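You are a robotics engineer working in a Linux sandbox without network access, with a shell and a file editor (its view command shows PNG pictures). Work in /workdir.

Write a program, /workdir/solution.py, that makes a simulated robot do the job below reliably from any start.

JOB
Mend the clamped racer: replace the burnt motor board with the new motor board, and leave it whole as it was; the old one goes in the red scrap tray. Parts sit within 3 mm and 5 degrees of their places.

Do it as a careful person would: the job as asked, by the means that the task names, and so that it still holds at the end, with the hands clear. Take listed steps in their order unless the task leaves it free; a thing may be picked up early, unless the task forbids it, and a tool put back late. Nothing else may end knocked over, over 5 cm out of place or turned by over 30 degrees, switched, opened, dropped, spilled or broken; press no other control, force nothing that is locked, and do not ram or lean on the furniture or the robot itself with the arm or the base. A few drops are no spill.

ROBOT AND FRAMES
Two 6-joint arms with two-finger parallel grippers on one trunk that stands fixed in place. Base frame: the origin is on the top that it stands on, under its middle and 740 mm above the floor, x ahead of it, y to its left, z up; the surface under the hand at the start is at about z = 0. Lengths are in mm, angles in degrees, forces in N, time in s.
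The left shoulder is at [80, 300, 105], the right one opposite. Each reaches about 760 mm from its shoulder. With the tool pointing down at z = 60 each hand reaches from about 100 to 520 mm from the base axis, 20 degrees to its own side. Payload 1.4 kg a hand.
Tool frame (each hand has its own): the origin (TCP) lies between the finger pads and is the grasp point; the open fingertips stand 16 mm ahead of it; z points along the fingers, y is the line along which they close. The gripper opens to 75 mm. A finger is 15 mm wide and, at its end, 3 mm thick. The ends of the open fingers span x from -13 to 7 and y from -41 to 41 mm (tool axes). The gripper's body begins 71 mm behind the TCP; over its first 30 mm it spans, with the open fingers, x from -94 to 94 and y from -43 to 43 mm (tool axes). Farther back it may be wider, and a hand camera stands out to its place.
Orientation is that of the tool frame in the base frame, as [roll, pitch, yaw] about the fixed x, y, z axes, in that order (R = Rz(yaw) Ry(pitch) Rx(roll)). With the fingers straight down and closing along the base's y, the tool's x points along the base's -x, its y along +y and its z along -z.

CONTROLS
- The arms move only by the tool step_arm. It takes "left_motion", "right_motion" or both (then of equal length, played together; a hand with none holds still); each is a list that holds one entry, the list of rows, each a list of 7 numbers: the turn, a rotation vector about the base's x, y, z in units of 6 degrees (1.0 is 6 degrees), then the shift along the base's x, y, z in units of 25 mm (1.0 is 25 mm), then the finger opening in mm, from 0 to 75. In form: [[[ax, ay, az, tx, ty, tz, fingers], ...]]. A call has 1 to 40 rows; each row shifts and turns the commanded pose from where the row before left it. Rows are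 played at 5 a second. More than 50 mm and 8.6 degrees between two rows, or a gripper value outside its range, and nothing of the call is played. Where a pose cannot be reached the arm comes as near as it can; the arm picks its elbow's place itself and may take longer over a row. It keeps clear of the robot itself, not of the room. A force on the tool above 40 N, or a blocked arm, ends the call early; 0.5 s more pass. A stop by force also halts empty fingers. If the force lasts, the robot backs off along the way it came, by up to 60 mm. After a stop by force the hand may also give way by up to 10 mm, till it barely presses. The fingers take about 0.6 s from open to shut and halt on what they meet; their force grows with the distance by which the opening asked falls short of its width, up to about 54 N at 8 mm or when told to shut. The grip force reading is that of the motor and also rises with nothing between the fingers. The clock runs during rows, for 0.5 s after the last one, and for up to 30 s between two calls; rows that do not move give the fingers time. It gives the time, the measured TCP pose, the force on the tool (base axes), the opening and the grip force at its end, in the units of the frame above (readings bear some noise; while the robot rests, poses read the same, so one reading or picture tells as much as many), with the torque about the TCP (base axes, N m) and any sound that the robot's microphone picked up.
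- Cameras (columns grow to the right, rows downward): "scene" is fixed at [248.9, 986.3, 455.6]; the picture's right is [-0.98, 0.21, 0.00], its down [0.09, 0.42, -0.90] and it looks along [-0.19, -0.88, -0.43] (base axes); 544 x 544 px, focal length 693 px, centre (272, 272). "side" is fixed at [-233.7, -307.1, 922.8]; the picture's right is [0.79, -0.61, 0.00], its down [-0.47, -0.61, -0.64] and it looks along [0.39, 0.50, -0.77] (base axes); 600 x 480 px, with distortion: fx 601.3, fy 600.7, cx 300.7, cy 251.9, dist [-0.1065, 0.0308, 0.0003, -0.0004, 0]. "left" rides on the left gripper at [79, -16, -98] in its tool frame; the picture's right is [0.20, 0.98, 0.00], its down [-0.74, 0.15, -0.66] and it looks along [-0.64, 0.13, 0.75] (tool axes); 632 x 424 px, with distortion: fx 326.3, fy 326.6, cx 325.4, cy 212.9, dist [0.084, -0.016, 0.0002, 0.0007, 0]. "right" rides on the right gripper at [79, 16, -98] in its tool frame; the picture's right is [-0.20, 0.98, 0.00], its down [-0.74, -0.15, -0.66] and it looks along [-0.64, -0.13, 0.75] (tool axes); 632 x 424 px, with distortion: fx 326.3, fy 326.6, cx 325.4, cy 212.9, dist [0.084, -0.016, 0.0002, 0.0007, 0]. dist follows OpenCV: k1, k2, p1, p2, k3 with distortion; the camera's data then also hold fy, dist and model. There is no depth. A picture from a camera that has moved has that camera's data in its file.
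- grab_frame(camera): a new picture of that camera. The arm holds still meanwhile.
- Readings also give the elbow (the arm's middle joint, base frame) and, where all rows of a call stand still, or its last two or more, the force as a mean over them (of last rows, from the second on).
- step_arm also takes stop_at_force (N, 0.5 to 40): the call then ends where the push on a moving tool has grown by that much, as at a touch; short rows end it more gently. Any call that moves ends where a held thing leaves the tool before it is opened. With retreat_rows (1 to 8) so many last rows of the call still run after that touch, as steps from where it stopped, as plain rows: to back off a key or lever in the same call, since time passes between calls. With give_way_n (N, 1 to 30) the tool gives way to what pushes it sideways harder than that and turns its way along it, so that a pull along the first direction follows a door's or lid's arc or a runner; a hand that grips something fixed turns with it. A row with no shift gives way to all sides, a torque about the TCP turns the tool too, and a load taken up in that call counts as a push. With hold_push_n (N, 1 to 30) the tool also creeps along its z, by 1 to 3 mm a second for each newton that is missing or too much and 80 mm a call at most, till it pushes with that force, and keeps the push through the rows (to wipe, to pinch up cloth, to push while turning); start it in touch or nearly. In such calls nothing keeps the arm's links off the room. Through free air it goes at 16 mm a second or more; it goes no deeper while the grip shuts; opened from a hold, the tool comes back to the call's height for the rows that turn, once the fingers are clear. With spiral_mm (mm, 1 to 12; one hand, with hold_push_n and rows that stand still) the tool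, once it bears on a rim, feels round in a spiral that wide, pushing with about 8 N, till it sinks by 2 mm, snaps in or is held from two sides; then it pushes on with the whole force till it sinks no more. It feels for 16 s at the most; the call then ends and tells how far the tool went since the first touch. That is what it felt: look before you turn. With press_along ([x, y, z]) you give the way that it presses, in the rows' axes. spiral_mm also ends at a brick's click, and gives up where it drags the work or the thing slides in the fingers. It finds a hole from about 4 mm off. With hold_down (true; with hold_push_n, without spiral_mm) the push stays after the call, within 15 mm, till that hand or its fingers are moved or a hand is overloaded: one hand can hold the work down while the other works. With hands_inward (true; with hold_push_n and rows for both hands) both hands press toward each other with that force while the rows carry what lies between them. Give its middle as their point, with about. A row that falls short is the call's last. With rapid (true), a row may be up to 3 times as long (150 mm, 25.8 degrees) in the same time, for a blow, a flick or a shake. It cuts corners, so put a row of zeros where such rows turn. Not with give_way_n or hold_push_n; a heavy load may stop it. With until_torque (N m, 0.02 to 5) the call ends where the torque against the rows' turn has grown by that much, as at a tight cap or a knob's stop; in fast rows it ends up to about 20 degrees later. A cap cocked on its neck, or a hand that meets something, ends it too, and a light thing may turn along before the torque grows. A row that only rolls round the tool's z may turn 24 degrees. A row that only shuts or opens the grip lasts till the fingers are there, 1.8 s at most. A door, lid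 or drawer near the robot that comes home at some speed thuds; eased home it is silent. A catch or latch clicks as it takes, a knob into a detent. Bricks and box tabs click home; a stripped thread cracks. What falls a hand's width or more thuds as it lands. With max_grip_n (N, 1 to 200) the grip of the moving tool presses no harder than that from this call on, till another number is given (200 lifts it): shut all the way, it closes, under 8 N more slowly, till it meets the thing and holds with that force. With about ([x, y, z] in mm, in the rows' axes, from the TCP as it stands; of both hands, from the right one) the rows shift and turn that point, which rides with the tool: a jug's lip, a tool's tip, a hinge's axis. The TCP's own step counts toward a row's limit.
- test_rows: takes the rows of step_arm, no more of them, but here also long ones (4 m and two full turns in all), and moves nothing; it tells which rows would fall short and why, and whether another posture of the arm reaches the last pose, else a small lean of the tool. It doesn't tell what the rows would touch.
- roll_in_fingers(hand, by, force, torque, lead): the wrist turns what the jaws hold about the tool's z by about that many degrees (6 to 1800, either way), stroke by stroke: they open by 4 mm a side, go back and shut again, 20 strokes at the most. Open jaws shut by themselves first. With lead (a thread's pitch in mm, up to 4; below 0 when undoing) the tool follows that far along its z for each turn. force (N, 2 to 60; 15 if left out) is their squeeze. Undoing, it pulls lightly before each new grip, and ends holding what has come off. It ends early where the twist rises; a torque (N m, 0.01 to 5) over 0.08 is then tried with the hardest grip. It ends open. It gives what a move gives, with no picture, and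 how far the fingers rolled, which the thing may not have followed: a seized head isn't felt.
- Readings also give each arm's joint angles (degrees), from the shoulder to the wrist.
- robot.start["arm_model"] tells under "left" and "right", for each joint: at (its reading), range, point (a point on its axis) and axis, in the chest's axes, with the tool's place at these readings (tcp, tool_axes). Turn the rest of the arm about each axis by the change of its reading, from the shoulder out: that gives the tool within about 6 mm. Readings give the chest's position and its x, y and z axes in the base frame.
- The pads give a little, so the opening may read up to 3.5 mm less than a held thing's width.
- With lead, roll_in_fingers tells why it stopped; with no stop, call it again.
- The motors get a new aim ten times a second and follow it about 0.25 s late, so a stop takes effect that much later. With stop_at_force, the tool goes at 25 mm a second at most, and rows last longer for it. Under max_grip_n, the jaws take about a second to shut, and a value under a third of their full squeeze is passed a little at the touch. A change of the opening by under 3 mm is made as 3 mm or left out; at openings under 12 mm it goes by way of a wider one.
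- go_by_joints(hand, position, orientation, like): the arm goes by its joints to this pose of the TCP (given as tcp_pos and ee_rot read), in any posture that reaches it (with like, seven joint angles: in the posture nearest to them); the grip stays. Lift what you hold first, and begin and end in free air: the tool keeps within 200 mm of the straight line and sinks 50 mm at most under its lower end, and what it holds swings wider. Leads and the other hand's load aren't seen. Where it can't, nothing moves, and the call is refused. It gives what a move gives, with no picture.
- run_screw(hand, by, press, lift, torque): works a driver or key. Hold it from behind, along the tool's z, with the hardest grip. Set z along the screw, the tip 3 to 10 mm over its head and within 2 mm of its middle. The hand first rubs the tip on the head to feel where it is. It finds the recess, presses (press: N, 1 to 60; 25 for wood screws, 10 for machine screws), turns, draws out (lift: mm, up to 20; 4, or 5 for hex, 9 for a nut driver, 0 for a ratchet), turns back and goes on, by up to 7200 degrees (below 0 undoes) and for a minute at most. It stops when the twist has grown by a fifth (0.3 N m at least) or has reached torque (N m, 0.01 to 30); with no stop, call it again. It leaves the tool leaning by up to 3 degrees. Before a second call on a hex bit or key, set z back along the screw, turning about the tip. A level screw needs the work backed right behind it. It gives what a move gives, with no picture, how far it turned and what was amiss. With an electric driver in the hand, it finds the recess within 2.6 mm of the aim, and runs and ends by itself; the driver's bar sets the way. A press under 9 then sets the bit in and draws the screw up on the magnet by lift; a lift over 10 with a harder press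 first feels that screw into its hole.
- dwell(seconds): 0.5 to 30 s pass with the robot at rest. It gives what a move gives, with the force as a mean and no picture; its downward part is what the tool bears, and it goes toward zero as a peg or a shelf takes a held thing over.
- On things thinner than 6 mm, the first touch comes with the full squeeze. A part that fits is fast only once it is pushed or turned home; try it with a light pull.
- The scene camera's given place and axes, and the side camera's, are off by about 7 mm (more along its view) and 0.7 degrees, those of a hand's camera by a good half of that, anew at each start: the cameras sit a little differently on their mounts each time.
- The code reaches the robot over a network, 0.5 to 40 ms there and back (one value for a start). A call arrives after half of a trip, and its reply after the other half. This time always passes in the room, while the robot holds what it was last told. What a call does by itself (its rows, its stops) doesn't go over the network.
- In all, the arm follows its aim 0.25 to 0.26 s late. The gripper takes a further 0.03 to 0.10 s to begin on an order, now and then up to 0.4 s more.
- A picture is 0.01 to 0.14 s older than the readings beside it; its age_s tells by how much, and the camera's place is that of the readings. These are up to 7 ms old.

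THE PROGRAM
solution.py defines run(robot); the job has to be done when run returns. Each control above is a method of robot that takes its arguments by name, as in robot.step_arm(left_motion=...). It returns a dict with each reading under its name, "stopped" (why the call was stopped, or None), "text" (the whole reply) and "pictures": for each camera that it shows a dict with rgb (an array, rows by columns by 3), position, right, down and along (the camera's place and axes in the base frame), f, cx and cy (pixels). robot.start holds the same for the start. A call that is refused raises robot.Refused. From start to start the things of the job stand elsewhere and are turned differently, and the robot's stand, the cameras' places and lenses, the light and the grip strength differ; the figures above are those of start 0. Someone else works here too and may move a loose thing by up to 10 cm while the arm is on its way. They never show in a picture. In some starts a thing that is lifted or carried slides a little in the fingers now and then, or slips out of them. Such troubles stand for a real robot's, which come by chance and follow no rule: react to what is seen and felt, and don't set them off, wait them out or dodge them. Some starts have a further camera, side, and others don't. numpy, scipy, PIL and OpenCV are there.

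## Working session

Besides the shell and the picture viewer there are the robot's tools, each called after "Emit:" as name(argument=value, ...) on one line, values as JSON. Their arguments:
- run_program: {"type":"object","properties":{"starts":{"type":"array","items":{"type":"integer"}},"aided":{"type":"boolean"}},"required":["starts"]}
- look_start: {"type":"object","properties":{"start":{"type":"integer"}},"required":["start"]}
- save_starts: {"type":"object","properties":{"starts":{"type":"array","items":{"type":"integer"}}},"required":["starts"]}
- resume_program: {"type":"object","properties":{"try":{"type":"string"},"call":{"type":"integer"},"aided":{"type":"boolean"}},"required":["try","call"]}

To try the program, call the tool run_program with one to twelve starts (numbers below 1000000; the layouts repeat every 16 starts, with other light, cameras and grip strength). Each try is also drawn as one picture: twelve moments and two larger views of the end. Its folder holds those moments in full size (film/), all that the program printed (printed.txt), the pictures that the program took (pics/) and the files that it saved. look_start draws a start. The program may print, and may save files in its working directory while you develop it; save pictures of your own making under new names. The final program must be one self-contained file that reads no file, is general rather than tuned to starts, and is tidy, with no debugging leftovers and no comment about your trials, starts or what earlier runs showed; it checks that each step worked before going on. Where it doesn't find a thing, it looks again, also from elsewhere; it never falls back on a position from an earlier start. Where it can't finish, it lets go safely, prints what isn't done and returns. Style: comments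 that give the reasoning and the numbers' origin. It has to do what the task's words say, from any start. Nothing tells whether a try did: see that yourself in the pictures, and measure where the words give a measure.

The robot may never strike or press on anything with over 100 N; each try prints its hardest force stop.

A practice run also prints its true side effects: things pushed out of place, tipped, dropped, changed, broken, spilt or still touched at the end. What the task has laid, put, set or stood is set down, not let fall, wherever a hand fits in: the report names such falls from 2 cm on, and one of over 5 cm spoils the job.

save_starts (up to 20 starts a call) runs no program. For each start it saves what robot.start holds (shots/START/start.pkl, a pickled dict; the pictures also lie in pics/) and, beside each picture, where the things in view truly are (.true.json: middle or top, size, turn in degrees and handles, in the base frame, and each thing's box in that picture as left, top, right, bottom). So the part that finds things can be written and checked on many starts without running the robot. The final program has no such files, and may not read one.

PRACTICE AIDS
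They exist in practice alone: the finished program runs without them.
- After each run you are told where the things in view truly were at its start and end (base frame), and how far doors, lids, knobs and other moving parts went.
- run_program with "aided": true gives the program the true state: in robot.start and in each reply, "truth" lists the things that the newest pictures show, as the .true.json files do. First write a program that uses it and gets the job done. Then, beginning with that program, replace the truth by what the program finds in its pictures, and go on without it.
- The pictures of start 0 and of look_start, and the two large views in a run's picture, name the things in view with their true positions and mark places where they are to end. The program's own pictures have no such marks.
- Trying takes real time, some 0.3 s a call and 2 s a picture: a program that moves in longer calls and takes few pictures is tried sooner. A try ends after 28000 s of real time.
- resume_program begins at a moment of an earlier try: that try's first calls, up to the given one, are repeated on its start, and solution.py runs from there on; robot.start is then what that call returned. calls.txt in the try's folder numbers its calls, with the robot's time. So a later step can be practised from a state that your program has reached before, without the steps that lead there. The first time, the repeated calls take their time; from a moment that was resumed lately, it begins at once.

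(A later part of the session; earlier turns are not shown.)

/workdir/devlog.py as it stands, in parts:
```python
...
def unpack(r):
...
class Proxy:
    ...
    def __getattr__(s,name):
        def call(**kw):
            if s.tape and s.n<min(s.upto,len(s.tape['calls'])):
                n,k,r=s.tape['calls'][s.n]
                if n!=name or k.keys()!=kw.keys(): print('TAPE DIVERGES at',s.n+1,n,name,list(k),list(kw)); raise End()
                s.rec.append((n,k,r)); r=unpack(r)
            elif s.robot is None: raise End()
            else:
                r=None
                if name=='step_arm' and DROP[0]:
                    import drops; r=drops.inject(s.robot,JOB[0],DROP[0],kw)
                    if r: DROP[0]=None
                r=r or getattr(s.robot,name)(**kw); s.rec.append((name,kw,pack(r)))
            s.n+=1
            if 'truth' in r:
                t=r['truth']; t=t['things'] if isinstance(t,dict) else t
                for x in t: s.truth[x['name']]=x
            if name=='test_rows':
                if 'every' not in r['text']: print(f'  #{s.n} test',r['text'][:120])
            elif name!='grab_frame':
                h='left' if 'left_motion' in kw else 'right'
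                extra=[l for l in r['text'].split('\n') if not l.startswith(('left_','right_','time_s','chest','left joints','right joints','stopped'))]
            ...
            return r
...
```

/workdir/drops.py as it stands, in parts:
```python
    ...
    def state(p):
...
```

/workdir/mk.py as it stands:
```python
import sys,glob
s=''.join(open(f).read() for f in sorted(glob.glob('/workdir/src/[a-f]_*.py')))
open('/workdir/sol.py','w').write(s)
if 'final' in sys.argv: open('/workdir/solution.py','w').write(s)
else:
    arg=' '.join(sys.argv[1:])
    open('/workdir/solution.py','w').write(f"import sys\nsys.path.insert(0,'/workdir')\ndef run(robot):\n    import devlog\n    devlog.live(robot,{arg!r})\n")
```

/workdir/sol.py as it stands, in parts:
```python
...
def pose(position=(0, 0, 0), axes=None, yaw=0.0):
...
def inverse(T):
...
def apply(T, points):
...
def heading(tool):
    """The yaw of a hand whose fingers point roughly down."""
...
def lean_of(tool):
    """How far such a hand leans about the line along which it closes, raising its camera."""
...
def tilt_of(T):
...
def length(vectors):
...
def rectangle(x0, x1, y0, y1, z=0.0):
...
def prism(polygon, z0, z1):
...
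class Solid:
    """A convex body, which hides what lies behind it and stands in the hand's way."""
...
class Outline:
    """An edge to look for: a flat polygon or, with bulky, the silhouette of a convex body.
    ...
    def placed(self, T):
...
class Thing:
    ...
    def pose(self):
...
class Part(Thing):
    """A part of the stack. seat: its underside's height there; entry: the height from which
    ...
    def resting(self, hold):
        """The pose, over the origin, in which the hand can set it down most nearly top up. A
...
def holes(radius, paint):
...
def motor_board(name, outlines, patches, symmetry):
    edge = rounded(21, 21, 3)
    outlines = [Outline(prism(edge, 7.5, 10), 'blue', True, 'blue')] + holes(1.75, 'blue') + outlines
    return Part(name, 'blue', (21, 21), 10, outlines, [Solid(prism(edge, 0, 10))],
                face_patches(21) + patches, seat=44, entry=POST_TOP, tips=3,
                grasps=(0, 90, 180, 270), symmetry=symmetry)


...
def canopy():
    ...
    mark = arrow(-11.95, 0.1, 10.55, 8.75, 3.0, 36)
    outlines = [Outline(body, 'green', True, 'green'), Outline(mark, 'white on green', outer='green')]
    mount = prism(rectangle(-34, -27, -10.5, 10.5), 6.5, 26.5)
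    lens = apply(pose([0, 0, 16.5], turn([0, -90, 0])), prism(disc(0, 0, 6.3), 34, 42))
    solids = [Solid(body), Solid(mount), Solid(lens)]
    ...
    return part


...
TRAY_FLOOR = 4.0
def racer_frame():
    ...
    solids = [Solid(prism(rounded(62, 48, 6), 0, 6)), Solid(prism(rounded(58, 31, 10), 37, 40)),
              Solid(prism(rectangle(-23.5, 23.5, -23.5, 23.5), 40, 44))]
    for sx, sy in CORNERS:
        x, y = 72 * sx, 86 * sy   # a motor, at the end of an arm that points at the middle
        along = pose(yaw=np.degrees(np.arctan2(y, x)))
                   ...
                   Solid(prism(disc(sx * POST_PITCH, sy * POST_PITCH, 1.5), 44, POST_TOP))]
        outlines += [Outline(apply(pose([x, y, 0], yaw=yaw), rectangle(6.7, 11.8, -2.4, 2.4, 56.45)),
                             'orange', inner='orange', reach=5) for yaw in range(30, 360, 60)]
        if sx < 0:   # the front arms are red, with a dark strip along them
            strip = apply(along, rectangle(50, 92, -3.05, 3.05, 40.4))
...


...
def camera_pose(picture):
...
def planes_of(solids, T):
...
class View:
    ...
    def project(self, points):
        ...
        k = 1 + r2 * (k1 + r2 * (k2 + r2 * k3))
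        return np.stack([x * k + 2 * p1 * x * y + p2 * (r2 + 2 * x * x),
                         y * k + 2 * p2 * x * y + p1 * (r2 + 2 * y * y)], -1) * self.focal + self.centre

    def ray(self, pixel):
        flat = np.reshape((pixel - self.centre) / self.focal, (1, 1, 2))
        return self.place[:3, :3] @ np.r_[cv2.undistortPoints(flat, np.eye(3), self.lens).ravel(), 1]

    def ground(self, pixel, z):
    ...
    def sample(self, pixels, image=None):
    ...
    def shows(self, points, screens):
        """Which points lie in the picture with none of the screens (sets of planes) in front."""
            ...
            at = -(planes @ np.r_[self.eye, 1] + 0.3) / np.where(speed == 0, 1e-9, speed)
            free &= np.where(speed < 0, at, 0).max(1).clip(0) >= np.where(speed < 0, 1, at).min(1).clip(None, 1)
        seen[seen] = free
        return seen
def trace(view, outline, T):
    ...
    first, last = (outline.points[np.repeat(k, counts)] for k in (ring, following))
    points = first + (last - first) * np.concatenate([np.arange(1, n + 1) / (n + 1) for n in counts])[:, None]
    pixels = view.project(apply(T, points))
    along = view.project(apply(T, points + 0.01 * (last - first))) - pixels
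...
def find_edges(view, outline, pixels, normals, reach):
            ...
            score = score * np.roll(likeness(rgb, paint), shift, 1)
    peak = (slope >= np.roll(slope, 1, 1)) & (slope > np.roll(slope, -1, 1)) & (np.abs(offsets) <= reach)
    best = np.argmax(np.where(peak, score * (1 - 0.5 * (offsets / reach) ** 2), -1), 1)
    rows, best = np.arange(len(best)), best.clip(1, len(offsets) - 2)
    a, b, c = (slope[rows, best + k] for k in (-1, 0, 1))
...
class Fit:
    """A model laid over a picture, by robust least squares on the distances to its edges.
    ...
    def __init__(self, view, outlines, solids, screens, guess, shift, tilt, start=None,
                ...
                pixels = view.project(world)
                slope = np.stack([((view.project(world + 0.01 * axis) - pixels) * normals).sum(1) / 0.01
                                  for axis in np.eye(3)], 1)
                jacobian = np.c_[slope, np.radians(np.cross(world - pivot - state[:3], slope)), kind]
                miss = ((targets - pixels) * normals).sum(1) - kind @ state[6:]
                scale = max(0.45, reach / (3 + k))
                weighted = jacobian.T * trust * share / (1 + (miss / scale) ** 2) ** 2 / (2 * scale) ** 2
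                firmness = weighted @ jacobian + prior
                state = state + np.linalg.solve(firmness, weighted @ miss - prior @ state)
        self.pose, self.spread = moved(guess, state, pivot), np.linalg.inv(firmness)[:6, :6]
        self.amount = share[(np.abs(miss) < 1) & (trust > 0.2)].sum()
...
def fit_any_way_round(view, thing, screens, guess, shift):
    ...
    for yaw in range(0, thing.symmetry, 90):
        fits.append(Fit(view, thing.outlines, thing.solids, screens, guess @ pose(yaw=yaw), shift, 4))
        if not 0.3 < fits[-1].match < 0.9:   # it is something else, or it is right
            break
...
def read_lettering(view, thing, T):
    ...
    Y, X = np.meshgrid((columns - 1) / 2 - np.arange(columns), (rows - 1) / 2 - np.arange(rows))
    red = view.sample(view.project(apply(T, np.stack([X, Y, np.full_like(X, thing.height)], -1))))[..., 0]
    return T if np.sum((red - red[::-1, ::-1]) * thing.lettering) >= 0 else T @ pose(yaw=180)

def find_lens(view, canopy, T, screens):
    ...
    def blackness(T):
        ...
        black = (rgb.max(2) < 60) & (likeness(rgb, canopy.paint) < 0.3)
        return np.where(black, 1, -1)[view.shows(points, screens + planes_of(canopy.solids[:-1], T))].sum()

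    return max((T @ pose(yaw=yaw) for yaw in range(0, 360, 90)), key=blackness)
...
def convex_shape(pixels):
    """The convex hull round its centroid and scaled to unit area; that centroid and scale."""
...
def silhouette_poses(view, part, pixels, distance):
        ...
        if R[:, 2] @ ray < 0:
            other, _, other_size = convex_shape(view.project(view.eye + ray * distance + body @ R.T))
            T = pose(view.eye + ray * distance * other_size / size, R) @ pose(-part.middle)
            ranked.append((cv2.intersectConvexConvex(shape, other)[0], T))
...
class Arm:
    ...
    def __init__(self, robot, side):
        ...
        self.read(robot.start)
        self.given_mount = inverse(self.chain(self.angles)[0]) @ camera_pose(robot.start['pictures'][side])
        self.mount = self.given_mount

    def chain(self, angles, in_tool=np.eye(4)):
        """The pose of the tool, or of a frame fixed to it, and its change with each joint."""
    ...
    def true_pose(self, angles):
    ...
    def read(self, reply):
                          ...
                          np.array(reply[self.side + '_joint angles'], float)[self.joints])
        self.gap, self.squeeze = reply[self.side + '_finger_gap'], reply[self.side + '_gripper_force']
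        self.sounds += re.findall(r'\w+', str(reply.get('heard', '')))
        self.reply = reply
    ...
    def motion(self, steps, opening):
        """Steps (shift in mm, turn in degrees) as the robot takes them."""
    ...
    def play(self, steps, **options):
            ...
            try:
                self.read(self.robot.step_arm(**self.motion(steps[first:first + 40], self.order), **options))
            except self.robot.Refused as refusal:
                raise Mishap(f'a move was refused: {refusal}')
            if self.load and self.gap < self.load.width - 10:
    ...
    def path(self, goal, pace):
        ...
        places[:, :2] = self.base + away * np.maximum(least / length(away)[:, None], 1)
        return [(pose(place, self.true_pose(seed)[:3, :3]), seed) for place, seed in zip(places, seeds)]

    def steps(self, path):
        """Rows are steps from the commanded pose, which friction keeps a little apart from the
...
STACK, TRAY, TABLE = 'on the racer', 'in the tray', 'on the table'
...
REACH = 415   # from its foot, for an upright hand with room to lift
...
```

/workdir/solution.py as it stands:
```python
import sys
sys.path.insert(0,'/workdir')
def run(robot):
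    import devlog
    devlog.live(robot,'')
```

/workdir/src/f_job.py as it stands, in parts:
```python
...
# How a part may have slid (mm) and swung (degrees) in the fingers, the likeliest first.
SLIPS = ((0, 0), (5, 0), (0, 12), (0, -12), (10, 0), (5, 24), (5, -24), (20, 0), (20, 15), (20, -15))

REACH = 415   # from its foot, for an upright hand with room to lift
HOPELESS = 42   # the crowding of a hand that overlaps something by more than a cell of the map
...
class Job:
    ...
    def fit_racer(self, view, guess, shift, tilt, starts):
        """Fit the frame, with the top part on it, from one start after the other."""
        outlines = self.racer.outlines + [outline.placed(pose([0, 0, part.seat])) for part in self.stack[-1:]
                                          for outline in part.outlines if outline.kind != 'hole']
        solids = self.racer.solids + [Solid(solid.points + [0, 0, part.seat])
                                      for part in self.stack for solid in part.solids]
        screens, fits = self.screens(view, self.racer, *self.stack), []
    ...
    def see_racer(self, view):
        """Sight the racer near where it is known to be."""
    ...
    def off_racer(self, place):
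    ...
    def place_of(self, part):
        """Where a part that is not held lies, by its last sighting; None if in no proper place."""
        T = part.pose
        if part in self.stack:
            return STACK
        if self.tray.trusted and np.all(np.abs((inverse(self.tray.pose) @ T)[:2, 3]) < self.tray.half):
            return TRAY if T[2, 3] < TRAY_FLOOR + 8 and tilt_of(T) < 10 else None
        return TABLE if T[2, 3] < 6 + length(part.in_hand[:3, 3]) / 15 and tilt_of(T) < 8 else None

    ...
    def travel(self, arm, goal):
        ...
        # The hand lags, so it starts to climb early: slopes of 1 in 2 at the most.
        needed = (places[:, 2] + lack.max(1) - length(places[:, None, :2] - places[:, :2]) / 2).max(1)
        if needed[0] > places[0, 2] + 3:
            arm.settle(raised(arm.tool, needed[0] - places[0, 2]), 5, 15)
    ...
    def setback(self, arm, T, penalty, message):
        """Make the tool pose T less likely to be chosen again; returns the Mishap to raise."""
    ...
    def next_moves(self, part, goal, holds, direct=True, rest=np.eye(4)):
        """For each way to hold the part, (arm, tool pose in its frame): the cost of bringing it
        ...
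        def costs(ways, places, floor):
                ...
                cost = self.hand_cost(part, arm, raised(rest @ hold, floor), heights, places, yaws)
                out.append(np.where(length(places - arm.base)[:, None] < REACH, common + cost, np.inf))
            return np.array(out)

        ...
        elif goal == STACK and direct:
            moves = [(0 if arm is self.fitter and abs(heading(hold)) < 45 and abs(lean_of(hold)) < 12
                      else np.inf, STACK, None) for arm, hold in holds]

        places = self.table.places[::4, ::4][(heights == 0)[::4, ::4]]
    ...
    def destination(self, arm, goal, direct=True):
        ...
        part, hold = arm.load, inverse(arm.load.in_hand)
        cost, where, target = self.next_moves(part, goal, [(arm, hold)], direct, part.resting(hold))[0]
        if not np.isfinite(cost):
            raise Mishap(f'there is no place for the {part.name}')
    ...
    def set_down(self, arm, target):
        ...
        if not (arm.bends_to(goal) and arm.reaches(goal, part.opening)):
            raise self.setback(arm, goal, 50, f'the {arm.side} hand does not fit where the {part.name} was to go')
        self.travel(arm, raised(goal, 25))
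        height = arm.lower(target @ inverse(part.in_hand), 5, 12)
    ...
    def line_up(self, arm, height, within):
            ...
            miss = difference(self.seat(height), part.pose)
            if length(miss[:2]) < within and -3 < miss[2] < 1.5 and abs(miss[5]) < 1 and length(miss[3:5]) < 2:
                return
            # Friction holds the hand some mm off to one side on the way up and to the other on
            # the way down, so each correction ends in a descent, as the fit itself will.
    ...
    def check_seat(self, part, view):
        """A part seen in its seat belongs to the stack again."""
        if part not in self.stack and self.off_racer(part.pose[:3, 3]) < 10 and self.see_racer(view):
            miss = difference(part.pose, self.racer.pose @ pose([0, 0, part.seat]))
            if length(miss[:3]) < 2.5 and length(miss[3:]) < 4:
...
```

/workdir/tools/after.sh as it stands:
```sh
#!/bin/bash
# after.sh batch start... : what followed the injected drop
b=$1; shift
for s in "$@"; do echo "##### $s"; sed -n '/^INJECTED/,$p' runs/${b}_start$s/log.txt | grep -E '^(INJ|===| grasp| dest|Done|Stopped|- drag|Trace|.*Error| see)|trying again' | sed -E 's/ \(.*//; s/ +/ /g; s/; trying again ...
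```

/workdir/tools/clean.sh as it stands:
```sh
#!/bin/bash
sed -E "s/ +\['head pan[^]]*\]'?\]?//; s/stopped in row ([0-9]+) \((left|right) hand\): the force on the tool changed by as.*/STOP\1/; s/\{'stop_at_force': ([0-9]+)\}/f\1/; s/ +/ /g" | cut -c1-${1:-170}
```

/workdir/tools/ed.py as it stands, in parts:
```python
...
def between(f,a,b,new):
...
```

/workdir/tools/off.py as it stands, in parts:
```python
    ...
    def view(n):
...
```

```bash
cd /workdir; grep -B12 -A22 'fingers shut to' runs/033_start143/log.txt | tools/clean.sh 140; echo; grep -B9 -A6 'left the fingers' runs/033_start134/log.txt | tools/clean.sh 140
```

```text
 see#43 canopy [ 251.7 -325.4 -1.1] yaw -0.3 tilt 0.4 (1.00/143)
=== bring flight controller on the table
 grasp right 0 lean 0 world lean 0 wrist -41 rest 0
- pick flight controller
 #44 t91.2 r n14 d[ 0.9 185.9 33.9] p[ 252.6 -138.1 132.9] F[-1.6 -1.1 -1.7] gap 58.0/0.0 
 racer#45 [ 251.3 -140.3 -0.5] yaw -0.6 tilt 0.1 (0.96/414)
 #46 t93.8 r n4 d[ 0.7 1.3 -45.7] f20 p[ 254.1 -136.2 92.7] F[ 0.7 -0.6 0.6] gap 58.0/0.0 
 #47 t94.5 r n1 d[-0.7 -0.6 -6. ] f20 p[ 253.9 -136.7 86.7] F[-0.6 -0.2 0. ] gap 58.0/0.1 
 racer#48 [ 251.3 -139.7 -0.5] yaw -0.5 tilt 0.1 (0.95/544)
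 #49 t96.1 r n4 d[ -0.7 0. -14.8] f8 p[ 255.9 -135.5 70.3] F[-0.9 0.1 0.6] gap 58.0/0.0 
 lower -> -1.3
 #50 t97.4 r n3 d[0. 0. 0.] p[ 255.6 -136.1 68.4] F[ 0.4 -0.4 1.5] gap 40.6/60.5 
the fingers shut to 40.6 mm, which is not the flight controller; trying again
 #51 t98.9 r n3 d[0. 0. 0.] p[ 255.7 -136.3 68.4] F[1. 0.1 1.5] gap 59.7/0.0 
 #52 t100.2 r n4 d[ 0.1 0.1 35.7] p[ 254.2 -137.1 98.7] F[ 1. -0.4 -1.3] gap 59.7/0.1 
- find flight controller
 racer#53 [ 251.2 -139.9 0.4] yaw -0.5 tilt 0.2 (0.94/501)
 seat check flight controller [-0. -0. -0. 0. 0. 0.] True
 grasp right 0 lean 0 world lean 0 wrist -40 rest 0
- pick flight controller
 #54 t101.4 r n2 d[-1.2 0.4 33.8] p[ 254.3 -137. 132.4] F[-0.3 -0.5 -1.8] gap 59.7/0.1 
 racer#55 [ 251.5 -139.9 0.3] yaw -0.6 tilt 0.2 (0.95/403)
 #56 t104.0 r n4 d[ -1.2 0.2 -45.1] f20 p[ 252.4 -137.9 91.3] F[ 1.6 1.3 -0.1] gap 59.7/0.0 
 #57 t104.7 r n1 d[ 0.8 1.4 -3.8] f20 p[ 253.2 -136.3 88.9] F[1.3 1.3 1.2] gap 59.7/0.1 
 racer#58 [ 251.4 -139.4 -0.3] yaw -0.4 tilt 0.0 (0.95/538)
 #59 t106.5 r n5 d[ -0.2 0.2 -17. ] f8 p[ 254.7 -134.7 74. ] F[ 0. -0.2 0.9] gap 59.7/0.0 
 #60 t107.2 r n1 d[-1.6 -1.4 -2.2] f8 p[ 253.4 -135.4 71.2] F[0.7 0.6 0.7] gap 59.7/0.1 
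 lower -> -0.6
 #61 t108.5 r n3 d[0. 0. 0.] p[ 252.8 -135.8 69.7] F[ 0.2 -0.6 1.2] gap 38.9/60.1 
 #62 t110.3 r n6 d[ 0.1 0. 27. ] f20 p[ 251.3 -137.1 90.6] F[ 0.3 0.2 -1.2] gap 38.9/60.4 
 #63 t111.2 r n2 d[1.6 1.3 6.1] f20 p[ 253. -135.9 96.9] F[ 0.7 -0.1 -1. ] gap 38.9/60.1 
 dest on the table [ 316. -404. 0.] yaw -0.4 tilt 0.0
- set_down
 #65 t115.7 r n18 d[ 65.2 -266.7 -39.1] p[ 316.1 -401.7 62. ] F[-0.8 1.3 0. ] gap 38.9/59.5 
 #66 t116.6 r n2 d[ 2.1 -0.9 -19.6] p[ 322. -402.2 46.5] F[ 0.9 -1. 1.3] gap 38.9/59.6 

 see#146 new motor board [ 88.4 473.4 2.2] yaw 30.4 tilt 1.7 (0.95/242)
 #147 t216.3 l n4 d[ -0.7 0.1 -14.8] f8 p[ 90.5 471.6 23.3] F[-0.7 0. 0.8] gap 59.8/0.0 
 lower -> 1.0
 #148 t217.6 l n3 d[0. 0. 0.] p[ 90.1 471.7 22.8] F[-0.7 1.4 1.3] gap 41.0/55.0 
 dest on the racer 
- mount
 #149 t219.1 l n3 d[-0.1 -0.3 30.2] p[ 88.4 468.6 49.1] F[ 0.3 -1.1 -1.6] gap 41.0/54.8 
 #150 t219.8 l n1 d[1.6 2.8 3.9] p[ 90.3 471.8 53.2] F[-0.5 1.6 -0.5] gap 41.0/54.9 
 #151 t221.1 l n36 d[ 114.3 -414.9 56.3] p[109. 453.5 58.2] F[-0.1 2.3 -0.4] gap 0.0/37.8 stopped in row 4 (left hand): the held thing left 
the new motor board left the fingers; trying again
 #152 t222.6 l n3 d[0. 0. 0.] p[108.7 453.7 58.2] F[-0.4 -0.8 0.3] gap 59.8/0.1 
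 #153 t224.1 l n5 d[-0.2 -0.4 47.6] p[108.9 451.1 102.7] F[-0.7 -0.5 -0.4] gap 59.8/0.0 
- find new motor board
 see#154 new motor board [ 97.6 461.2 3.2] yaw 28.9 tilt 2.3 (1.00/205 0.67/75 1.00/115 1.00/115 1.00/115 0.65/72 0.46/50 0.59/126 1.00/115 
 grasp left 0 lean 0 world lean 2 wrist -48 rest 0
- pick new motor board
```

```bash
cd /workdir; rm -rf src_v2; cp -r src src_v2; python - <<'EOF'
from tools.ed import *
sub(B,"""    outlines = [Outline(prism(edge, 7.5, 10), 'blue', True, 'blue')] + holes(1.75, 'blue') + outlines
    return Part(name, 'blue', (21, 21), 10, outlines, [Solid(prism(edge, 0, 10))],
""","""    plain = [Outline(prism(edge, 7.5, 10), 'blue', True, 'blue')] + holes(1.75, 'blue')
    return Part(name, 'blue', (21, 21), 10, plain + outlines, [Solid(prism(edge, 0, 10))],
""")
sub(B,"""    outlines = [Outline(body, 'green', True, 'green'), Outline(mark, 'white on green', outer='green')]
""","""    outlines = [Outline(body, 'green', True, 'green'),
                Outline(mark, 'white on green', outer='green')]
""")
sub(B,"""        outlines += [Outline(apply(pose([x, y, 0], yaw=yaw), rectangle(6.7, 11.8, -2.4, 2.4, 56.45)),
                             'orange', inner='orange', reach=5) for yaw in range(30, 360, 60)]
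""","""        outlines += [Outline(apply(pose([x, y, 0], yaw=yaw), winding), 'orange', inner='orange',
                             reach=5) for yaw in range(30, 360, 60)]
""")
sub(B,"""              Solid(prism(rectangle(-23.5, 23.5, -23.5, 23.5), 40, 44))]
""","""              Solid(prism(rectangle(-23.5, 23.5, -23.5, 23.5), 40, 44))]
    winding = rectangle(6.7, 11.8, -2.4, 2.4, 56.45)   # six of them show in each motor's top
""")
sub(C,"""        return np.stack([x * k + 2 * p1 * x * y + p2 * (r2 + 2 * x * x),
                         y * k + 2 * p2 * x * y + p1 * (r2 + 2 * y * y)], -1) * self.focal + self.centre
""","""        bent = np.stack([x * k + 2 * p1 * x * y + p2 * (r2 + 2 * x * x),
                         y * k + 2 * p2 * x * y + p1 * (r2 + 2 * y * y)], -1)
        return bent * self.focal + self.centre
""")
sub(C,"""        flat = np.reshape((pixel - self.centre) / self.focal, (1, 1, 2))
        return self.place[:3, :3] @ np.r_[cv2.undistortPoints(flat, np.eye(3), self.lens).ravel(), 1]
""","""        bent = np.reshape((pixel - self.centre) / self.focal, (1, 1, 2))
        flat = cv2.undistortPoints(bent, np.eye(3), self.lens).ravel()
        return self.place[:3, :3] @ np.r_[flat, 1]
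""")
sub(C,"""            free &= np.where(speed < 0, at, 0).max(1).clip(0) >= np.where(speed < 0, 1, at).min(1).clip(None, 1)
""","""            enters, leaves = np.where(speed < 0, at, 0).max(1), np.where(speed < 0, 1, at).min(1)
            free &= np.maximum(enters, 0) >= np.minimum(leaves, 1)
""")
sub(C,"""    points = first + (last - first) * np.concatenate([np.arange(1, n + 1) / (n + 1) for n in counts])[:, None]
""","""    shares = np.concatenate([np.arange(1, n + 1) / (n + 1) for n in counts])
    points = first + (last - first) * shares[:, None]
""")
sub(C,"""    peak = (slope >= np.roll(slope, 1, 1)) & (slope > np.roll(slope, -1, 1)) & (np.abs(offsets) <= reach)
""","""    peak = (slope >= np.roll(slope, 1, 1)) & (slope > np.roll(slope, -1, 1))
    peak &= np.abs(offsets) <= reach
""")
between(C,"                slope = np.stack([((view.project(world + 0.01","                firmness = weighted","""                slope = np.stack([((view.project(world + 0.01 * axis) - pixels) * normals).sum(1)
                                  for axis in np.eye(3)], 1) / 0.01
                lever = np.radians(np.cross(world - pivot - state[:3], slope))
                jacobian = np.c_[slope, lever, kind]
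                miss = ((targets - pixels) * normals).sum(1) - kind @ state[6:]
                scale = max(0.45, reach / (3 + k))   # edges much farther off count as strays
                weights = trust * share / (1 + (miss / scale) ** 2) ** 2 / (2 * scale) ** 2
                weighted = jacobian.T * weights
""")
sub(C,"""        fits.append(Fit(view, thing.outlines, thing.solids, screens, guess @ pose(yaw=yaw), shift, 4))
""","""        turned = guess @ pose(yaw=yaw)
        fits.append(Fit(view, thing.outlines, thing.solids, screens, turned, shift, 4))
""")
sub(C,"""    red = view.sample(view.project(apply(T, np.stack([X, Y, np.full_like(X, thing.height)], -1))))[..., 0]
""","""    points = apply(T, np.stack([X, Y, np.full_like(X, thing.height)], -1))
    red = view.sample(view.project(points))[..., 0]
""")
sub(C,"""        return np.where(black, 1, -1)[view.shows(points, screens + planes_of(canopy.solids[:-1], T))].sum()
""","""        seen = view.shows(points, screens + planes_of(canopy.solids[:-1], T))
        return np.where(black, 1, -1)[seen].sum()
""")
sub(C,"""            other, _, other_size = convex_shape(view.project(view.eye + ray * distance + body @ R.T))
""","""            corners = view.project(view.eye + ray * distance + body @ R.T)
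            other, _, other_size = convex_shape(corners)
""")
sub(D,"""        self.given_mount = inverse(self.chain(self.angles)[0]) @ camera_pose(robot.start['pictures'][side])
        self.mount = self.given_mount
""","""        camera = camera_pose(robot.start['pictures'][side])
        self.given_mount = inverse(self.chain(self.angles)[0]) @ camera
        self.mount = self.given_mount   # the camera's pose in the tool frame
""")
sub(D,"""        self.gap, self.squeeze = reply[self.side + '_finger_gap'], reply[self.side + '_gripper_force']
""","""        self.gap = reply[self.side + '_finger_gap']
        self.squeeze = reply[self.side + '_gripper_force']
""")
sub(D,"""            try:
                self.read(self.robot.step_arm(**self.motion(steps[first:first + 40], self.order), **options))
""","""            motion = self.motion(steps[first:first + 40], self.order)
            try:
                self.read(self.robot.step_arm(**motion, **options))
""")
sub(D,"""        return [(pose(place, self.true_pose(seed)[:3, :3]), seed) for place, seed in zip(places, seeds)]
""","""        return [(pose(place, self.true_pose(seed)[:3, :3]), seed)
                for place, seed in zip(places, seeds)]
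""")
between(F,"SLIPS = (","\nREACH","""SLIPS = ((0, 0), (5, 0), (0, 12), (0, -12), (10, 0), (5, 24), (5, -24),
         (20, 0), (20, 15), (20, -15))
""")
sub(F,"""        outlines = self.racer.outlines + [outline.placed(pose([0, 0, part.seat])) for part in self.stack[-1:]
                                          for outline in part.outlines if outline.kind != 'hole']
""","""        outlines = self.racer.outlines + [
            outline.placed(pose([0, 0, part.seat]))
            for part in self.stack[-1:] for outline in part.outlines if outline.kind != 'hole']
""")
sub(F,"""        T = part.pose
        if part in self.stack:
            return STACK
        if self.tray.trusted and np.all(np.abs((inverse(self.tray.pose) @ T)[:2, 3]) < self.tray.half):
            return TRAY if T[2, 3] < TRAY_FLOOR + 8 and tilt_of(T) < 10 else None
""","""        T, tray = part.pose, self.tray
        if part in self.stack:
            return STACK
        if tray.trusted and np.all(np.abs((inverse(tray.pose) @ T)[:2, 3]) < tray.half):
            return TRAY if T[2, 3] < TRAY_FLOOR + 8 and tilt_of(T) < 10 else None
        # A height is the less sure, the farther off it was seen from.
""")
sub(F,"""        needed = (places[:, 2] + lack.max(1) - length(places[:, None, :2] - places[:, :2]) / 2).max(1)
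""","""        apart = length(places[:, None, :2] - places[:, :2])
        needed = (places[:, 2] + lack.max(1) - apart / 2).max(1)
""")
sub(F,"""                out.append(np.where(length(places - arm.base)[:, None] < REACH, common + cost, np.inf))
""","""                cost[length(places - arm.base) >= REACH] = np.inf
                out.append(common + cost)
""")
sub(F,"""            moves = [(0 if arm is self.fitter and abs(heading(hold)) < 45 and abs(lean_of(hold)) < 12
                      else np.inf, STACK, None) for arm, hold in holds]
""","""            serves = [arm is self.fitter and abs(heading(hold)) < 45 and abs(lean_of(hold)) < 12
                      for arm, hold in holds]
            moves = [(0 if good else np.inf, STACK, None) for good in serves]
""")
sub(F,"""        cost, where, target = self.next_moves(part, goal, [(arm, hold)], direct, part.resting(hold))[0]
""","""        rest = part.resting(hold)
        cost, where, target = self.next_moves(part, goal, [(arm, hold)], direct, rest)[0]
""")
sub(F,"""            raise self.setback(arm, goal, 50, f'the {arm.side} hand does not fit where the {part.name} was to go')
""","""            raise self.setback(arm, goal, 50, f'the hand does not get to the {part.name}\\'s place')
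""")
sub(F,"""            if length(miss[:2]) < within and -3 < miss[2] < 1.5 and abs(miss[5]) < 1 and length(miss[3:5]) < 2:
                return
""","""            square = abs(miss[5]) < 1 and length(miss[3:5]) < 2   # 1 degree is 0.4 mm at a post
            if square and length(miss[:2]) < within and -3 < miss[2] < 1.5:
                return
""")
sub(F,"""        if part not in self.stack and self.off_racer(part.pose[:3, 3]) < 10 and self.see_racer(view):
""","""        near = part not in self.stack and self.off_racer(part.pose[:3, 3]) < 10
        if near and self.see_racer(view):
""")
sub(F,"""f'the hand does not get to the {part.name}\\'s place')""","""f'the place for the {part.name} is out of reach')""")
# replay check: compare the commanded rows with the tape's
s=open('devlog.py').read()
if 'ROWS DIFFER' not in s:
    s=s.replace("                s.rec.append((n,k,r)); r=unpack(r)\n","""                for key in k:
                    if 'motion' in key and (np.shape(k[key])!=np.shape(kw[key]) or np.abs(np.array(k[key])-kw[key]).max()>0.01): print('ROWS DIFFER at',s.n+1)
                s.rec.append((n,k,r)); r=unpack(r)
""")
    open('devlog.py','w').write(s)
EOF
python mk.py; awk 'length>100{print FILENAME":"FNR": "$0}' src/*.py | cut -c1-150; nproc; for s in 134 143 130; do (python devlog.py 033_start$s -q | grep -E 'DIFFER|DIVERG|Done|Stopped|Trace|^calls' | head -5 | cut -c1-80) & done; wait
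```

```text
2
Done: the new motor board is in the racer, the burnt one in the tray.
calls 180 pics 46 MB 228 cpu 56.9 offsets [-0.   0.4  0.5  2.8 -0.2 -1.1] [ 0.  
Done: the new motor board is in the racer, the burnt one in the tray.
calls 213 pics 53 MB 230 cpu 66.4 offsets [ 0.   1.6 -2.1 -3.3 -2.5 -0.1] [-0.  
Done: the new motor board is in the racer, the burnt one in the tray.
calls 259 pics 61 MB 237 cpu 77.3 offsets [-0.1  1.  -0.5 -0.3  0.7  1.7] [-0.  
```

```bash
cd /workdir; python - <<'EOF'
import json
json.dump({"101":[6,"S",25],"103":[6,"S",70],"105":[5,"S",35],"146":[6,"S",15],"147":[6,"S",45],"148":[5,"S",20],"149":[5,"S",60],"150":[4,"S",10],"151":[4,"S",45],"159":[6,"S",35]},open('drops.json','w'))
EOF
python mk.py drops
```

```text
(no output)
```

Emit:
run_program(starts=[101,103,105,146,147,148,149,150,151,159])

```text
start 101: the program ran to its end; ended at 428 s after 215 calls; force stops 0; side effects: none; picture: runs/034_start101/film.png
truly, at the start (base frame, mm): new motor board middle [126.0, -192.0, 5.0], turned -30.0 degrees; drone canopy middle [247.0, 60.0, 58.0], turned -90.0 degrees; red scrap tray top [250.0, 350.0, 4.0], turned -90.0 degrees; scrap tray middle [250.0, 350.0, 13.0], turned -90.0 degrees; leaflet middle [505.0, 179.0, 133.0], turned -86.0 degrees; glue gun middle [615.0, -460.0, 18.0], turned -86.0 degrees; duct tape middle [615.0, 580.0, 24.0], turned -94.0 degrees
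truly, at the end (base frame, mm): new motor board middle [126.0, -192.0, 5.0], turned -30.0 degrees; flight controller middle [255.0, 60.0, 59.0], turned -90.0 degrees; drone canopy middle [248.0, 512.0, 18.0], turned 15.0 degrees; burnt motor board middle [255.0, 60.0, 49.0], turned -90.0 degrees; red scrap tray top [250.0, 350.0, 4.0], turned -90.0 degrees; scrap tray middle [250.0, 350.0, 13.0], turned -90.0 degrees; leaflet middle [505.0, 179.0, 133.0], turned -86.0 degrees; glue gun middle [615.0, -460.0, 18.0], turned -86.0 degrees
, which is not the canopy; trying again
the fingers shut to 61.6 mm, which is not the canopy; trying again
Stopped: the canopy is nowhere to be seen.
Not done: canopy on the table; flight controller on the table; burnt motor board in the tray; new mo

start 103: the program ran to its end; ended at 356 s after 229 calls; force stops 0; side effects: none; picture: runs/034_start103/film.png
truly, at the start (base frame, mm): new motor board middle [161.0, -100.0, 5.0], turned 120.0 degrees; drone canopy middle [247.0, 60.0, 58.0], turned -90.0 degrees; red scrap tray top [250.0, 350.0, 4.0], turned -90.0 degrees; scrap tray middle [250.0, 350.0, 13.0], turned -90.0 degrees; glue gun middle [615.0, -460.0, 18.0], turned -86.0 degrees; leaflet middle [499.0, 65.0, 133.0], turned -76.0 degrees
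truly, at the end (base frame, mm): new motor board middle [255.0, 60.0, 49.0], turned -90.0 degrees; drone canopy middle [247.0, 60.0, 58.0], turned -90.0 degrees; burnt motor board middle [246.0, 351.0, 9.0], turned -90.0 degrees; red scrap tray top [250.0, 350.0, 4.0], turned -90.0 degrees; scrap tray middle [250.0, 350.0, 13.0], turned -90.0 degrees; leaflet middle [565.0, 74.0, 133.0], turned -92.0 degrees; glue gun middle [615.0, -460.0, 18.0], turned -86.0 degrees
pped on its way: stopped in row 16 (left hand): the arm was blocked (forearm on
the left hand was stopped: stopped in row 2 (left hand): the arm was blocked; the commanded pose is 
Done: the new motor board is in the racer, the burnt one in the tray.

start 105: the program ran to its end; ended at 371 s after 215 calls; force stops 0; side effects: none; picture: runs/034_start105/film.png
truly, at the start (base frame, mm): new motor board middle [174.0, -63.0, 5.0], turned 50.0 degrees; drone canopy middle [197.0, 60.0, 58.0], turned -90.0 degrees; red scrap tray top [200.0, 350.0, 4.0], turned -90.0 degrees; scrap tray middle [200.0, 350.0, 13.0], turned -90.0 degrees; glue gun middle [565.0, -460.0, 18.0], turned -86.0 degrees; leaflet middle [492.0, 44.0, 133.0], turned -97.0 degrees; duct tape middle [565.0, 580.0, 24.0], turned -94.0 degrees
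truly, at the end (base frame, mm): new motor board middle [205.0, 60.0, 49.0], turned -90.0 degrees; drone canopy middle [197.0, 60.0, 58.0], turned -90.0 degrees; burnt motor board middle [194.0, 362.0, 9.0], turned -105.0 degrees; red scrap tray top [200.0, 350.0, 4.0], turned -90.0 degrees; scrap tray middle [200.0, 350.0, 13.0], turned -90.0 degrees; leaflet middle [492.0, 44.0, 133.0], turned -97.0 degrees; glue gun middle [565.0, -460.0, 18.0], turned -86.0 degrees
the flight controller left the fingers; trying again
something lies where the new motor board was to go; trying again
the canopy lies otherwise than planned for; trying again
Done: the new motor board is in the racer, the burnt one in the tray.

start 146: the program ran to its end; ended at 324 s after 215 calls; force stops 0; side effects: none; picture: runs/034_start146/film.png
truly, at the start (base frame, mm): new motor board middle [101.0, -67.0, 5.0], turned -115.0 degrees; drone canopy middle [197.0, 160.0, 58.0], turned -90.0 degrees; red scrap tray top [200.0, 450.0, 4.0], turned -90.0 degrees; leaflet middle [541.0, 255.0, 133.0], turned -99.0 degrees; glue gun middle [565.0, -360.0, 18.0], turned -86.0 degrees; scrap tray middle [200.0, 450.0, 13.0], turned -90.0 degrees; duct tape middle [565.0, 680.0, 24.0], turned -94.0 degrees
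truly, at the end (base frame, mm): new motor board middle [205.0, 160.0, 49.0], turned -90.0 degrees; drone canopy middle [197.0, 160.0, 58.0], turned -90.0 degrees; burnt motor board middle [197.0, 453.0, 9.0], turned -90.0 degrees; red scrap tray top [200.0, 450.0, 4.0], turned -90.0 degrees; scrap tray middle [200.0, 450.0, 13.0], turned -90.0 degrees; leaflet middle [541.0, 255.0, 133.0], turned -99.0 degrees; glue gun middle [565.0, -360.0, 18.0], turned -86.0 degrees
the canopy left the fingers; trying again
the fingers shut to 44.1 mm, which is not the burnt motor board; trying again
Done: the new motor board is in the racer, the burnt one in the tray.

start 147: the program ran to its end; ended at 215 s after 151 calls; force stops 0; side effects: none; picture: runs/034_start147/film.png
truly, at the start (base frame, mm): new motor board middle [244.0, -164.0, 5.0], turned 82.0 degrees; drone canopy middle [197.0, 60.0, 58.0], turned -90.0 degrees; red scrap tray top [200.0, 350.0, 4.0], turned -90.0 degrees; leaflet middle [499.0, 157.0, 133.0], turned -109.0 degrees; scrap tray middle [200.0, 350.0, 13.0], turned -90.0 degrees; glue gun middle [565.0, -460.0, 18.0], turned -86.0 degrees; duct tape middle [565.0, 580.0, 24.0], turned -94.0 degrees
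truly, at the end (base frame, mm): new motor board middle [244.0, -164.0, 5.0], turned 82.0 degrees; flight controller middle [205.0, 60.0, 59.0], turned -90.0 degrees; drone canopy middle [84.0, 170.0, 27.0], turned 100.0 degrees; burnt motor board middle [205.0, 60.0, 49.0], turned -90.0 degrees; red scrap tray top [200.0, 350.0, 4.0], turned -90.0 degrees; scrap tray middle [200.0, 350.0, 13.0], turned -90.0 degrees; leaflet middle [499.0, 157.0, 133.0], turned -109.0 degrees; glue gun middle [565.0, -460.0, 18.0], turned -86.0 degrees; duct tape middle [565.0, 580.0, 24.0], turned -94.0 degrees
trying again
no hand gets at the canopy; trying again
no hand gets at the canopy; trying again
Stopped: the canopy could not be brought on the table.
Not done: canopy on the table; flight controller on the table; burnt motor board in the tray; new mo

start 148: the program ran to its end; ended at 320 s after 196 calls; force stops 0; side effects: none; picture: runs/034_start148/film.png
truly, at the start (base frame, mm): new motor board middle [168.0, -59.0, 5.0], turned -96.0 degrees; drone canopy middle [197.0, 60.0, 58.0], turned -90.0 degrees; red scrap tray top [200.0, 350.0, 4.0], turned -90.0 degrees; leaflet middle [496.0, 31.0, 133.0], turned -86.0 degrees; scrap tray middle [200.0, 350.0, 13.0], turned -90.0 degrees; glue gun middle [565.0, -460.0, 18.0], turned -86.0 degrees; duct tape middle [565.0, 580.0, 24.0], turned -94.0 degrees
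truly, at the end (base frame, mm): new motor board middle [205.0, 61.0, 49.0], turned -90.0 degrees; drone canopy middle [197.0, 60.0, 58.0], turned -90.0 degrees; burnt motor board middle [194.0, 362.0, 9.0], turned -105.0 degrees; red scrap tray top [200.0, 350.0, 4.0], turned -90.0 degrees; scrap tray middle [200.0, 350.0, 13.0], turned -90.0 degrees; glue gun middle [565.0, -460.0, 18.0], turned -86.0 degrees; leaflet middle [496.0, 31.0, 133.0], turned -86.0 degrees
the flight controller left the fingers; trying again
the fingers shut to 42.3 mm, which is not the flight controller; trying again
Done: the new motor board is in the racer, the burnt one in the tray.

start 149: the program ran to its end; ended at 342 s after 218 calls; force stops 0; side effects: none; picture: runs/034_start149/film.png
truly, at the start (base frame, mm): new motor board middle [126.0, -192.0, 5.0], turned -30.0 degrees; drone canopy middle [247.0, 60.0, 58.0], turned -90.0 degrees; red scrap tray top [250.0, 350.0, 4.0], turned -90.0 degrees; scrap tray middle [250.0, 350.0, 13.0], turned -90.0 degrees; leaflet middle [505.0, 179.0, 133.0], turned -86.0 degrees; glue gun middle [615.0, -460.0, 18.0], turned -86.0 degrees; duct tape middle [615.0, 580.0, 24.0], turned -94.0 degrees
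truly, at the end (base frame, mm): new motor board middle [255.0, 60.0, 49.0], turned -90.0 degrees; drone canopy middle [247.0, 60.0, 58.0], turned -90.0 degrees; burnt motor board middle [247.0, 350.0, 9.0], turned -90.0 degrees; scrap tray middle [250.0, 350.0, 13.0], turned -90.0 degrees; leaflet middle [505.0, 179.0, 133.0], turned -86.0 degrees; glue gun middle [615.0, -460.0, 18.0], turned -86.0 degrees
the flight controller left the fingers; trying again
the new motor board is not where it was; trying again
Done: the new motor board is in the racer, the burnt one in the tray.

start 150: the program ran to its end; ended at 363 s after 238 calls; force stops 0; side effects: none; picture: runs/034_start150/film.png
truly, at the start (base frame, mm): new motor board middle [67.0, -147.0, 5.0], turned 74.0 degrees; drone canopy middle [197.0, 60.0, 58.0], turned -90.0 degrees; red scrap tray top [200.0, 350.0, 4.0], turned -90.0 degrees; scrap tray middle [200.0, 350.0, 13.0], turned -90.0 degrees; glue gun middle [565.0, -460.0, 18.0], turned -86.0 degrees; leaflet middle [450.0, -11.0, 133.0], turned -92.0 degrees; duct tape middle [565.0, 580.0, 24.0], turned -94.0 degrees
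truly, at the end (base frame, mm): new motor board middle [204.0, 60.0, 49.0], turned -90.0 degrees; drone canopy middle [197.0, 60.0, 58.0], turned -90.0 degrees; burnt motor board middle [194.0, 362.0, 9.0], turned -106.0 degrees; red scrap tray top [200.0, 350.0, 4.0], turned -90.0 degrees; scrap tray middle [200.0, 350.0, 13.0], turned -90.0 degrees; leaflet middle [450.0, -11.0, 133.0], turned -92.0 degrees; glue gun middle [565.0, -460.0, 18.0], turned -86.0 degrees; duct tape middle [565.0, 580.0, 24.0], turned -94.0 degrees
the burnt motor board left the fingers; trying again
the new motor board lies otherwise than planned for; trying again
Done: the new motor board is in the racer, the burnt one in the tray.

start 151: the program ran to its end; ended at 294 s after 184 calls; force stops 0; side effects: none; picture: runs/034_start151/film.png
truly, at the start (base frame, mm): new motor board middle [161.0, -100.0, 5.0], turned 120.0 degrees; drone canopy middle [247.0, 60.0, 58.0], turned -90.0 degrees; red scrap tray top [250.0, 350.0, 4.0], turned -90.0 degrees; scrap tray middle [250.0, 350.0, 13.0], turned -90.0 degrees; glue gun middle [615.0, -460.0, 18.0], turned -86.0 degrees; leaflet middle [499.0, 65.0, 133.0], turned -76.0 degrees
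truly, at the end (base frame, mm): new motor board middle [255.0, 61.0, 49.0], turned -90.0 degrees; drone canopy middle [247.0, 60.0, 58.0], turned -89.0 degrees; burnt motor board middle [247.0, 361.0, 9.0], turned -30.0 degrees; red scrap tray top [250.0, 350.0, 4.0], turned -90.0 degrees; scrap tray middle [250.0, 350.0, 13.0], turned -90.0 degrees; leaflet middle [499.0, 65.0, 133.0], turned -76.0 degrees; glue gun middle [615.0, -460.0, 18.0], turned -86.0 degrees
the burnt motor board left the fingers; trying again
the place for the burnt motor board is out of reach; trying again
Done: the new motor board is in the racer, the burnt one in the tray.

start 159: the program ran to its end; ended at 521 s after 323 calls; force stops 0; side effects: none; picture: runs/034_start159/film.png
truly, at the start (base frame, mm): new motor board middle [133.0, -158.0, 5.0], turned 69.0 degrees; drone canopy middle [247.0, -140.0, 58.0], turned -90.0 degrees; red scrap tray top [250.0, 150.0, 4.0], turned -90.0 degrees; leaflet middle [504.0, -156.0, 133.0], turned -86.0 degrees; scrap tray middle [250.0, 150.0, 13.0], turned -90.0 degrees; duct tape middle [615.0, 380.0, 24.0], turned -94.0 degrees; glue gun middle [615.0, -660.0, 18.0], turned -86.0 degrees
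truly, at the end (base frame, mm): new motor board middle [255.0, -140.0, 49.0], turned -90.0 degrees; flight controller middle [255.0, -140.0, 59.0], turned -90.0 degrees; drone canopy middle [247.0, -140.0, 58.0], turned -90.0 degrees; burnt motor board middle [248.0, 154.0, 9.0], turned -88.0 degrees; red scrap tray top [250.0, 150.0, 4.0], turned -90.0 degrees; scrap tray middle [250.0, 150.0, 13.0], turned -90.0 degrees; leaflet middle [504.0, -156.0, 133.0], turned -86.0 degrees; duct tape middle [615.0, 380.0, 24.0], turned -94.0 degrees
the canopy left the fingers; trying again
the fingers met something beside the canopy; trying again
the canopy left the fingers; trying again
Done: the new motor board is in the racer, the burnt one in the tray.
```

```bash
cd /workdir; grep -n -E 'blocked' runs/034_start103/log.txt | cut -c1-330; grep -B14 -A8 -m1 'stopped on its way' runs/034_start103/log.txt | tools/clean.sh 150; N=40 tools/after.sh 034 103 101 147 | cut -c1-2200
```

```text
85:  #70 t138.0 l n16 d[100.8 191.5 -10. ]  p[386.3 405.9  85.5] F[-0.7 -0.5 -1. ] gap 53.0/56.8 stopped in row 16 (left hand): the arm was blocked (forearm on somethi ['the left forearm leant on something, up to 17 N', 'stops so far: 1']
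86:the left hand was stopped on its way: stopped in row 16 (left hand): the arm was blocked (forearm on something outside); the commanded pose is now the measured one; trying again
91:  #74 t142.4 l n2 d[ -0.4   3.2 -21. ]  p[386.3 415.9  78.3] F[-0.2  1.2  0.1] gap 53.0/57.0 stopped in row 2 (left hand): the arm was blocked; the commanded pose  ['the left forearm leant on something, up to 15 N', 'stops so far: 2']
92:the left hand was stopped: stopped in row 2 (left hand): the arm was blocked; the commanded pose is now the measured one; trying again
 see#59 canopy [321.8 215.8 36.1] yaw -39.1 tilt 179.2 (0.55/70 0.57/70 0.55/70 0.57/70 0.33/21 0.37/25 0.31/20 0.32/22 0.52/49 0.34/28 0.68/61 0.74/5
 #60 t123.7 l n5 d[ -2.6 2.2 -49.7] f20 p[292.2 222.6 54.6] F[ 0.3 -0.4 0.8] gap 72.5/0.0 
 #61 t124.4 l n1 d[ 1.2 -0.8 -2.7] f20 p[293.5 221.5 52. ] F[-0.1 1.1 1.2] gap 72.5/0.1 
 see#62 canopy [322.1 214.6 36.3] yaw -39.3 tilt 179.2 (0.49/72 0.49/73 0.33/46 0.58/82 0.49/72 0.50/62 0.48/82 0.82/115 0.44/82 0.77/115 0.45/82 0.77
 #63 t127.5 l n8 d[ -0.9 -0.3 -30. ] f8 p[292.2 222.2 21.9] F[0.1 1.1 0. ] gap 72.5/0.1 
 lower -> -0.1
 #64 t128.8 l n3 d[0. 0. 0.] p[292.1 221.8 21.6] F[ 1. -0.5 1.7] gap 53.0/57.3 
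 #65 t129.8 l n2 d[ 0.1 -0. 7.9] p[289. 222.4 22.2] F[ 0.1 0.5 -1. ] gap 53.0/57.0 
 #66 t130.7 l n2 d[-8.5 4.7 -0. ] f10 p[286.3 225.9 26.9] F[ 1.8 -0.8 0.5] gap 53.0/57.3 
 dest on the table [400.9 410.7 29.1] yaw -74.3 tilt 94.0
- set_down
 #68 t133.4 l n4 d[ 0.7 -0.1 57.8] p[282.3 226.3 79.4] F[-0.5 -0.6 -2.5] gap 53.0/56.4 
 #69 t134.1 l n1 d[ 4.7 -0.5 5.3] p[285.5 226. 84.8] F[-1.4 0.4 -1.4] gap 53.0/56.6 
 #70 t138.0 l n16 d[100.8 191.5 -10. ] p[386.3 405.9 85.5] F[-0.7 -0.5 -1. ] gap 53.0/56.8 stopped in row 16 (left hand): the arm was blocked (forearm
the left hand was stopped on its way: stopped in row 16 (left hand): the arm was blocked (forearm on something outside); the commanded pose is now the
 #71 t138.9 l n2 d[ 0.1 -0. 16.8] p[386.1 405.5 96.6] F[-0.5 -0.6 -2.5] gap 53.0/56.5 ['stops so far: 1']
 dest on the table [400.9 410.7 29.1] yaw -74.3 tilt 94.0
- set_down
 #73 t141.4 l n2 d[ 0.2 12. -21.8] p[386.6 414.3 88.8] F[ 0.2 -0.2 1.4] gap 53.0/56.7 ['the left forearm leant on something, up to 6 N', 'stops so far
 #74 t142.4 l n2 d[ -0.4 3.2 -21. ] p[386.3 415.9 78.3] F[-0.2 1.2 0.1] gap 53.0/57.0 stopped in row 2 (left hand): the arm was blocked; the commanded
the left hand was stopped: stopped in row 2 (left hand): the arm was blocked; the commanded pose is now the measured one; trying again
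 #75 t143.7 l n3 d[ 0.2 -0. 24.2] p[387.9 414.8 99. ] F[-2.5 0.4 -1.6] gap 53.0/57.5 ['stops so far: 2']
 dest on the table [400.9 410.7 29.1] yaw -74.3 tilt 94.0
##### 103
INJECTED . [6, 'S', 70] height 78|the . left the fingers!| see#45 . [318 215 34] yaw -128 tilt 177| grasp left 0 lean 8 wl -11 wrist 70 rest 180| see#48 . [321. 217 34] yaw 141 tilt 176|the . lies otherwise than planned for!| grasp left 0 lean 24 wl -24 wrist -21 rest 180| see#52 . [321 215 35. ] yaw 140 tilt 179| see#55 . [321 214 35] yaw -39 tilt 178|the . lies otherwise than planned for!| grasp left 180 lean 32 wl -31 wrist -21 rest 94| see#59 . [321 215 36] yaw -39 tilt 179| see#62 . [322 214 36] yaw -39 tilt 179| dest on the table [400 410 29] yaw -74 tilt 94|the left hand was stopped on its way: stopped in row 16| dest on the table [400 410 29] yaw -74 tilt 94|the left hand was stopped: stopped in row 2| dest on the table [400 410 29] yaw -74 tilt 94| see#83 . [403 410 24] yaw 15 tilt 85|- drag .| NO x1| see#94 . [401 410 23] yaw -163 tilt 87|- drag .| see#102 . [395 396 -3] yaw 99 tilt 0|
##### 101
INJECTED . [6, 'S', 25] height 79|the . left the fingers!| NO x2| see#50 . [180 223 23] yaw 56 tilt 89| grasp left 0 lean -74 wl 16 wrist 13 rest 90| see#53 . [177 224 22] yaw -43 tilt 88| see#57 . [176 222 24] yaw -19 tilt 87|the fingers shut to 62 mm, which is not the .!| see#63 . [177 234 20] yaw -106 tilt 90| grasp left 0 lean -74 wl 16 wrist 7 rest 90| see#66 . [175 234 23] yaw -53 tilt 88| see#69 . [175 233. 24] yaw -34 tilt 87|the fingers shut to 61 mm, which is not the .!| see#77 . [173 242 24] yaw 65 tilt 88|- drag .| see#86 . [134 210 22. ] yaw 71 tilt 88|- drag .| NO x3| see#101 . [ 85 173 24] yaw 69 tilt 90|- drag .| see#110 . [ 54 131 23] yaw 69 tilt 87|- drag .| NO x2| see#123 . [ 7. 149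 25] yaw 71 tilt 87|- drag .| see#131 . [ 41. 135 37] yaw 79 tilt 178|- drag .| see#139 . [101 106 36] yaw 78 tilt 179| grasp left 0 lean 24 wl -24 wrist -23 rest 180| see#142 . [101. 105. 37] yaw 78 tilt 179| see#145 . [100 104 37] yaw 78 tilt 178| dest on the table [236. 508. 36.] yaw -74 tilt 180| NO x26|Stopped: the . is nowhere to be seen.|
##### 147
INJECTED . [6, 'S', 45] height 80|the . left the fingers!| NO x2| see#51 . [153 220 25] yaw 57 tilt 89|- drag .|no hand gets at the .!| see#54 . [154. 219 25] yaw 58 tilt 89|- drag .|no hand gets at the .!| see#57 . [154 219 26] yaw 58 tilt 90|- drag .|no hand gets at the .!| see#60 . [154 219 26] yaw 58 tilt 90|- drag .|no hand gets at the .!| see#63 . [154 219 25] yaw 58 tilt 89|- drag .| see#71 . [115 217. 22. ] yaw 56 tilt 88|- drag .|no hand gets at the .!| see#74 . [115. 216 22] yaw 56 tilt 88|- drag .|no hand gets at the .!| see#77 . [114 216 23] yaw 56 tilt 88|- drag .|no hand gets at the .!| see#80 . [114 216 23] yaw 56 tilt 87|- drag .|no hand gets at the .!| see#83 . [114 216 23] yaw 56 tilt 87|- drag .|no hand gets at the .!| see#86 . [114 216 23] yaw 56 tilt 87|- drag .|no hand gets at the .!| see#89 . [114 216 23] yaw 56 tilt 87|- drag .|no hand gets at the .!| see#92 . [114 216 23] yaw 56 tilt 88|- drag .|
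```

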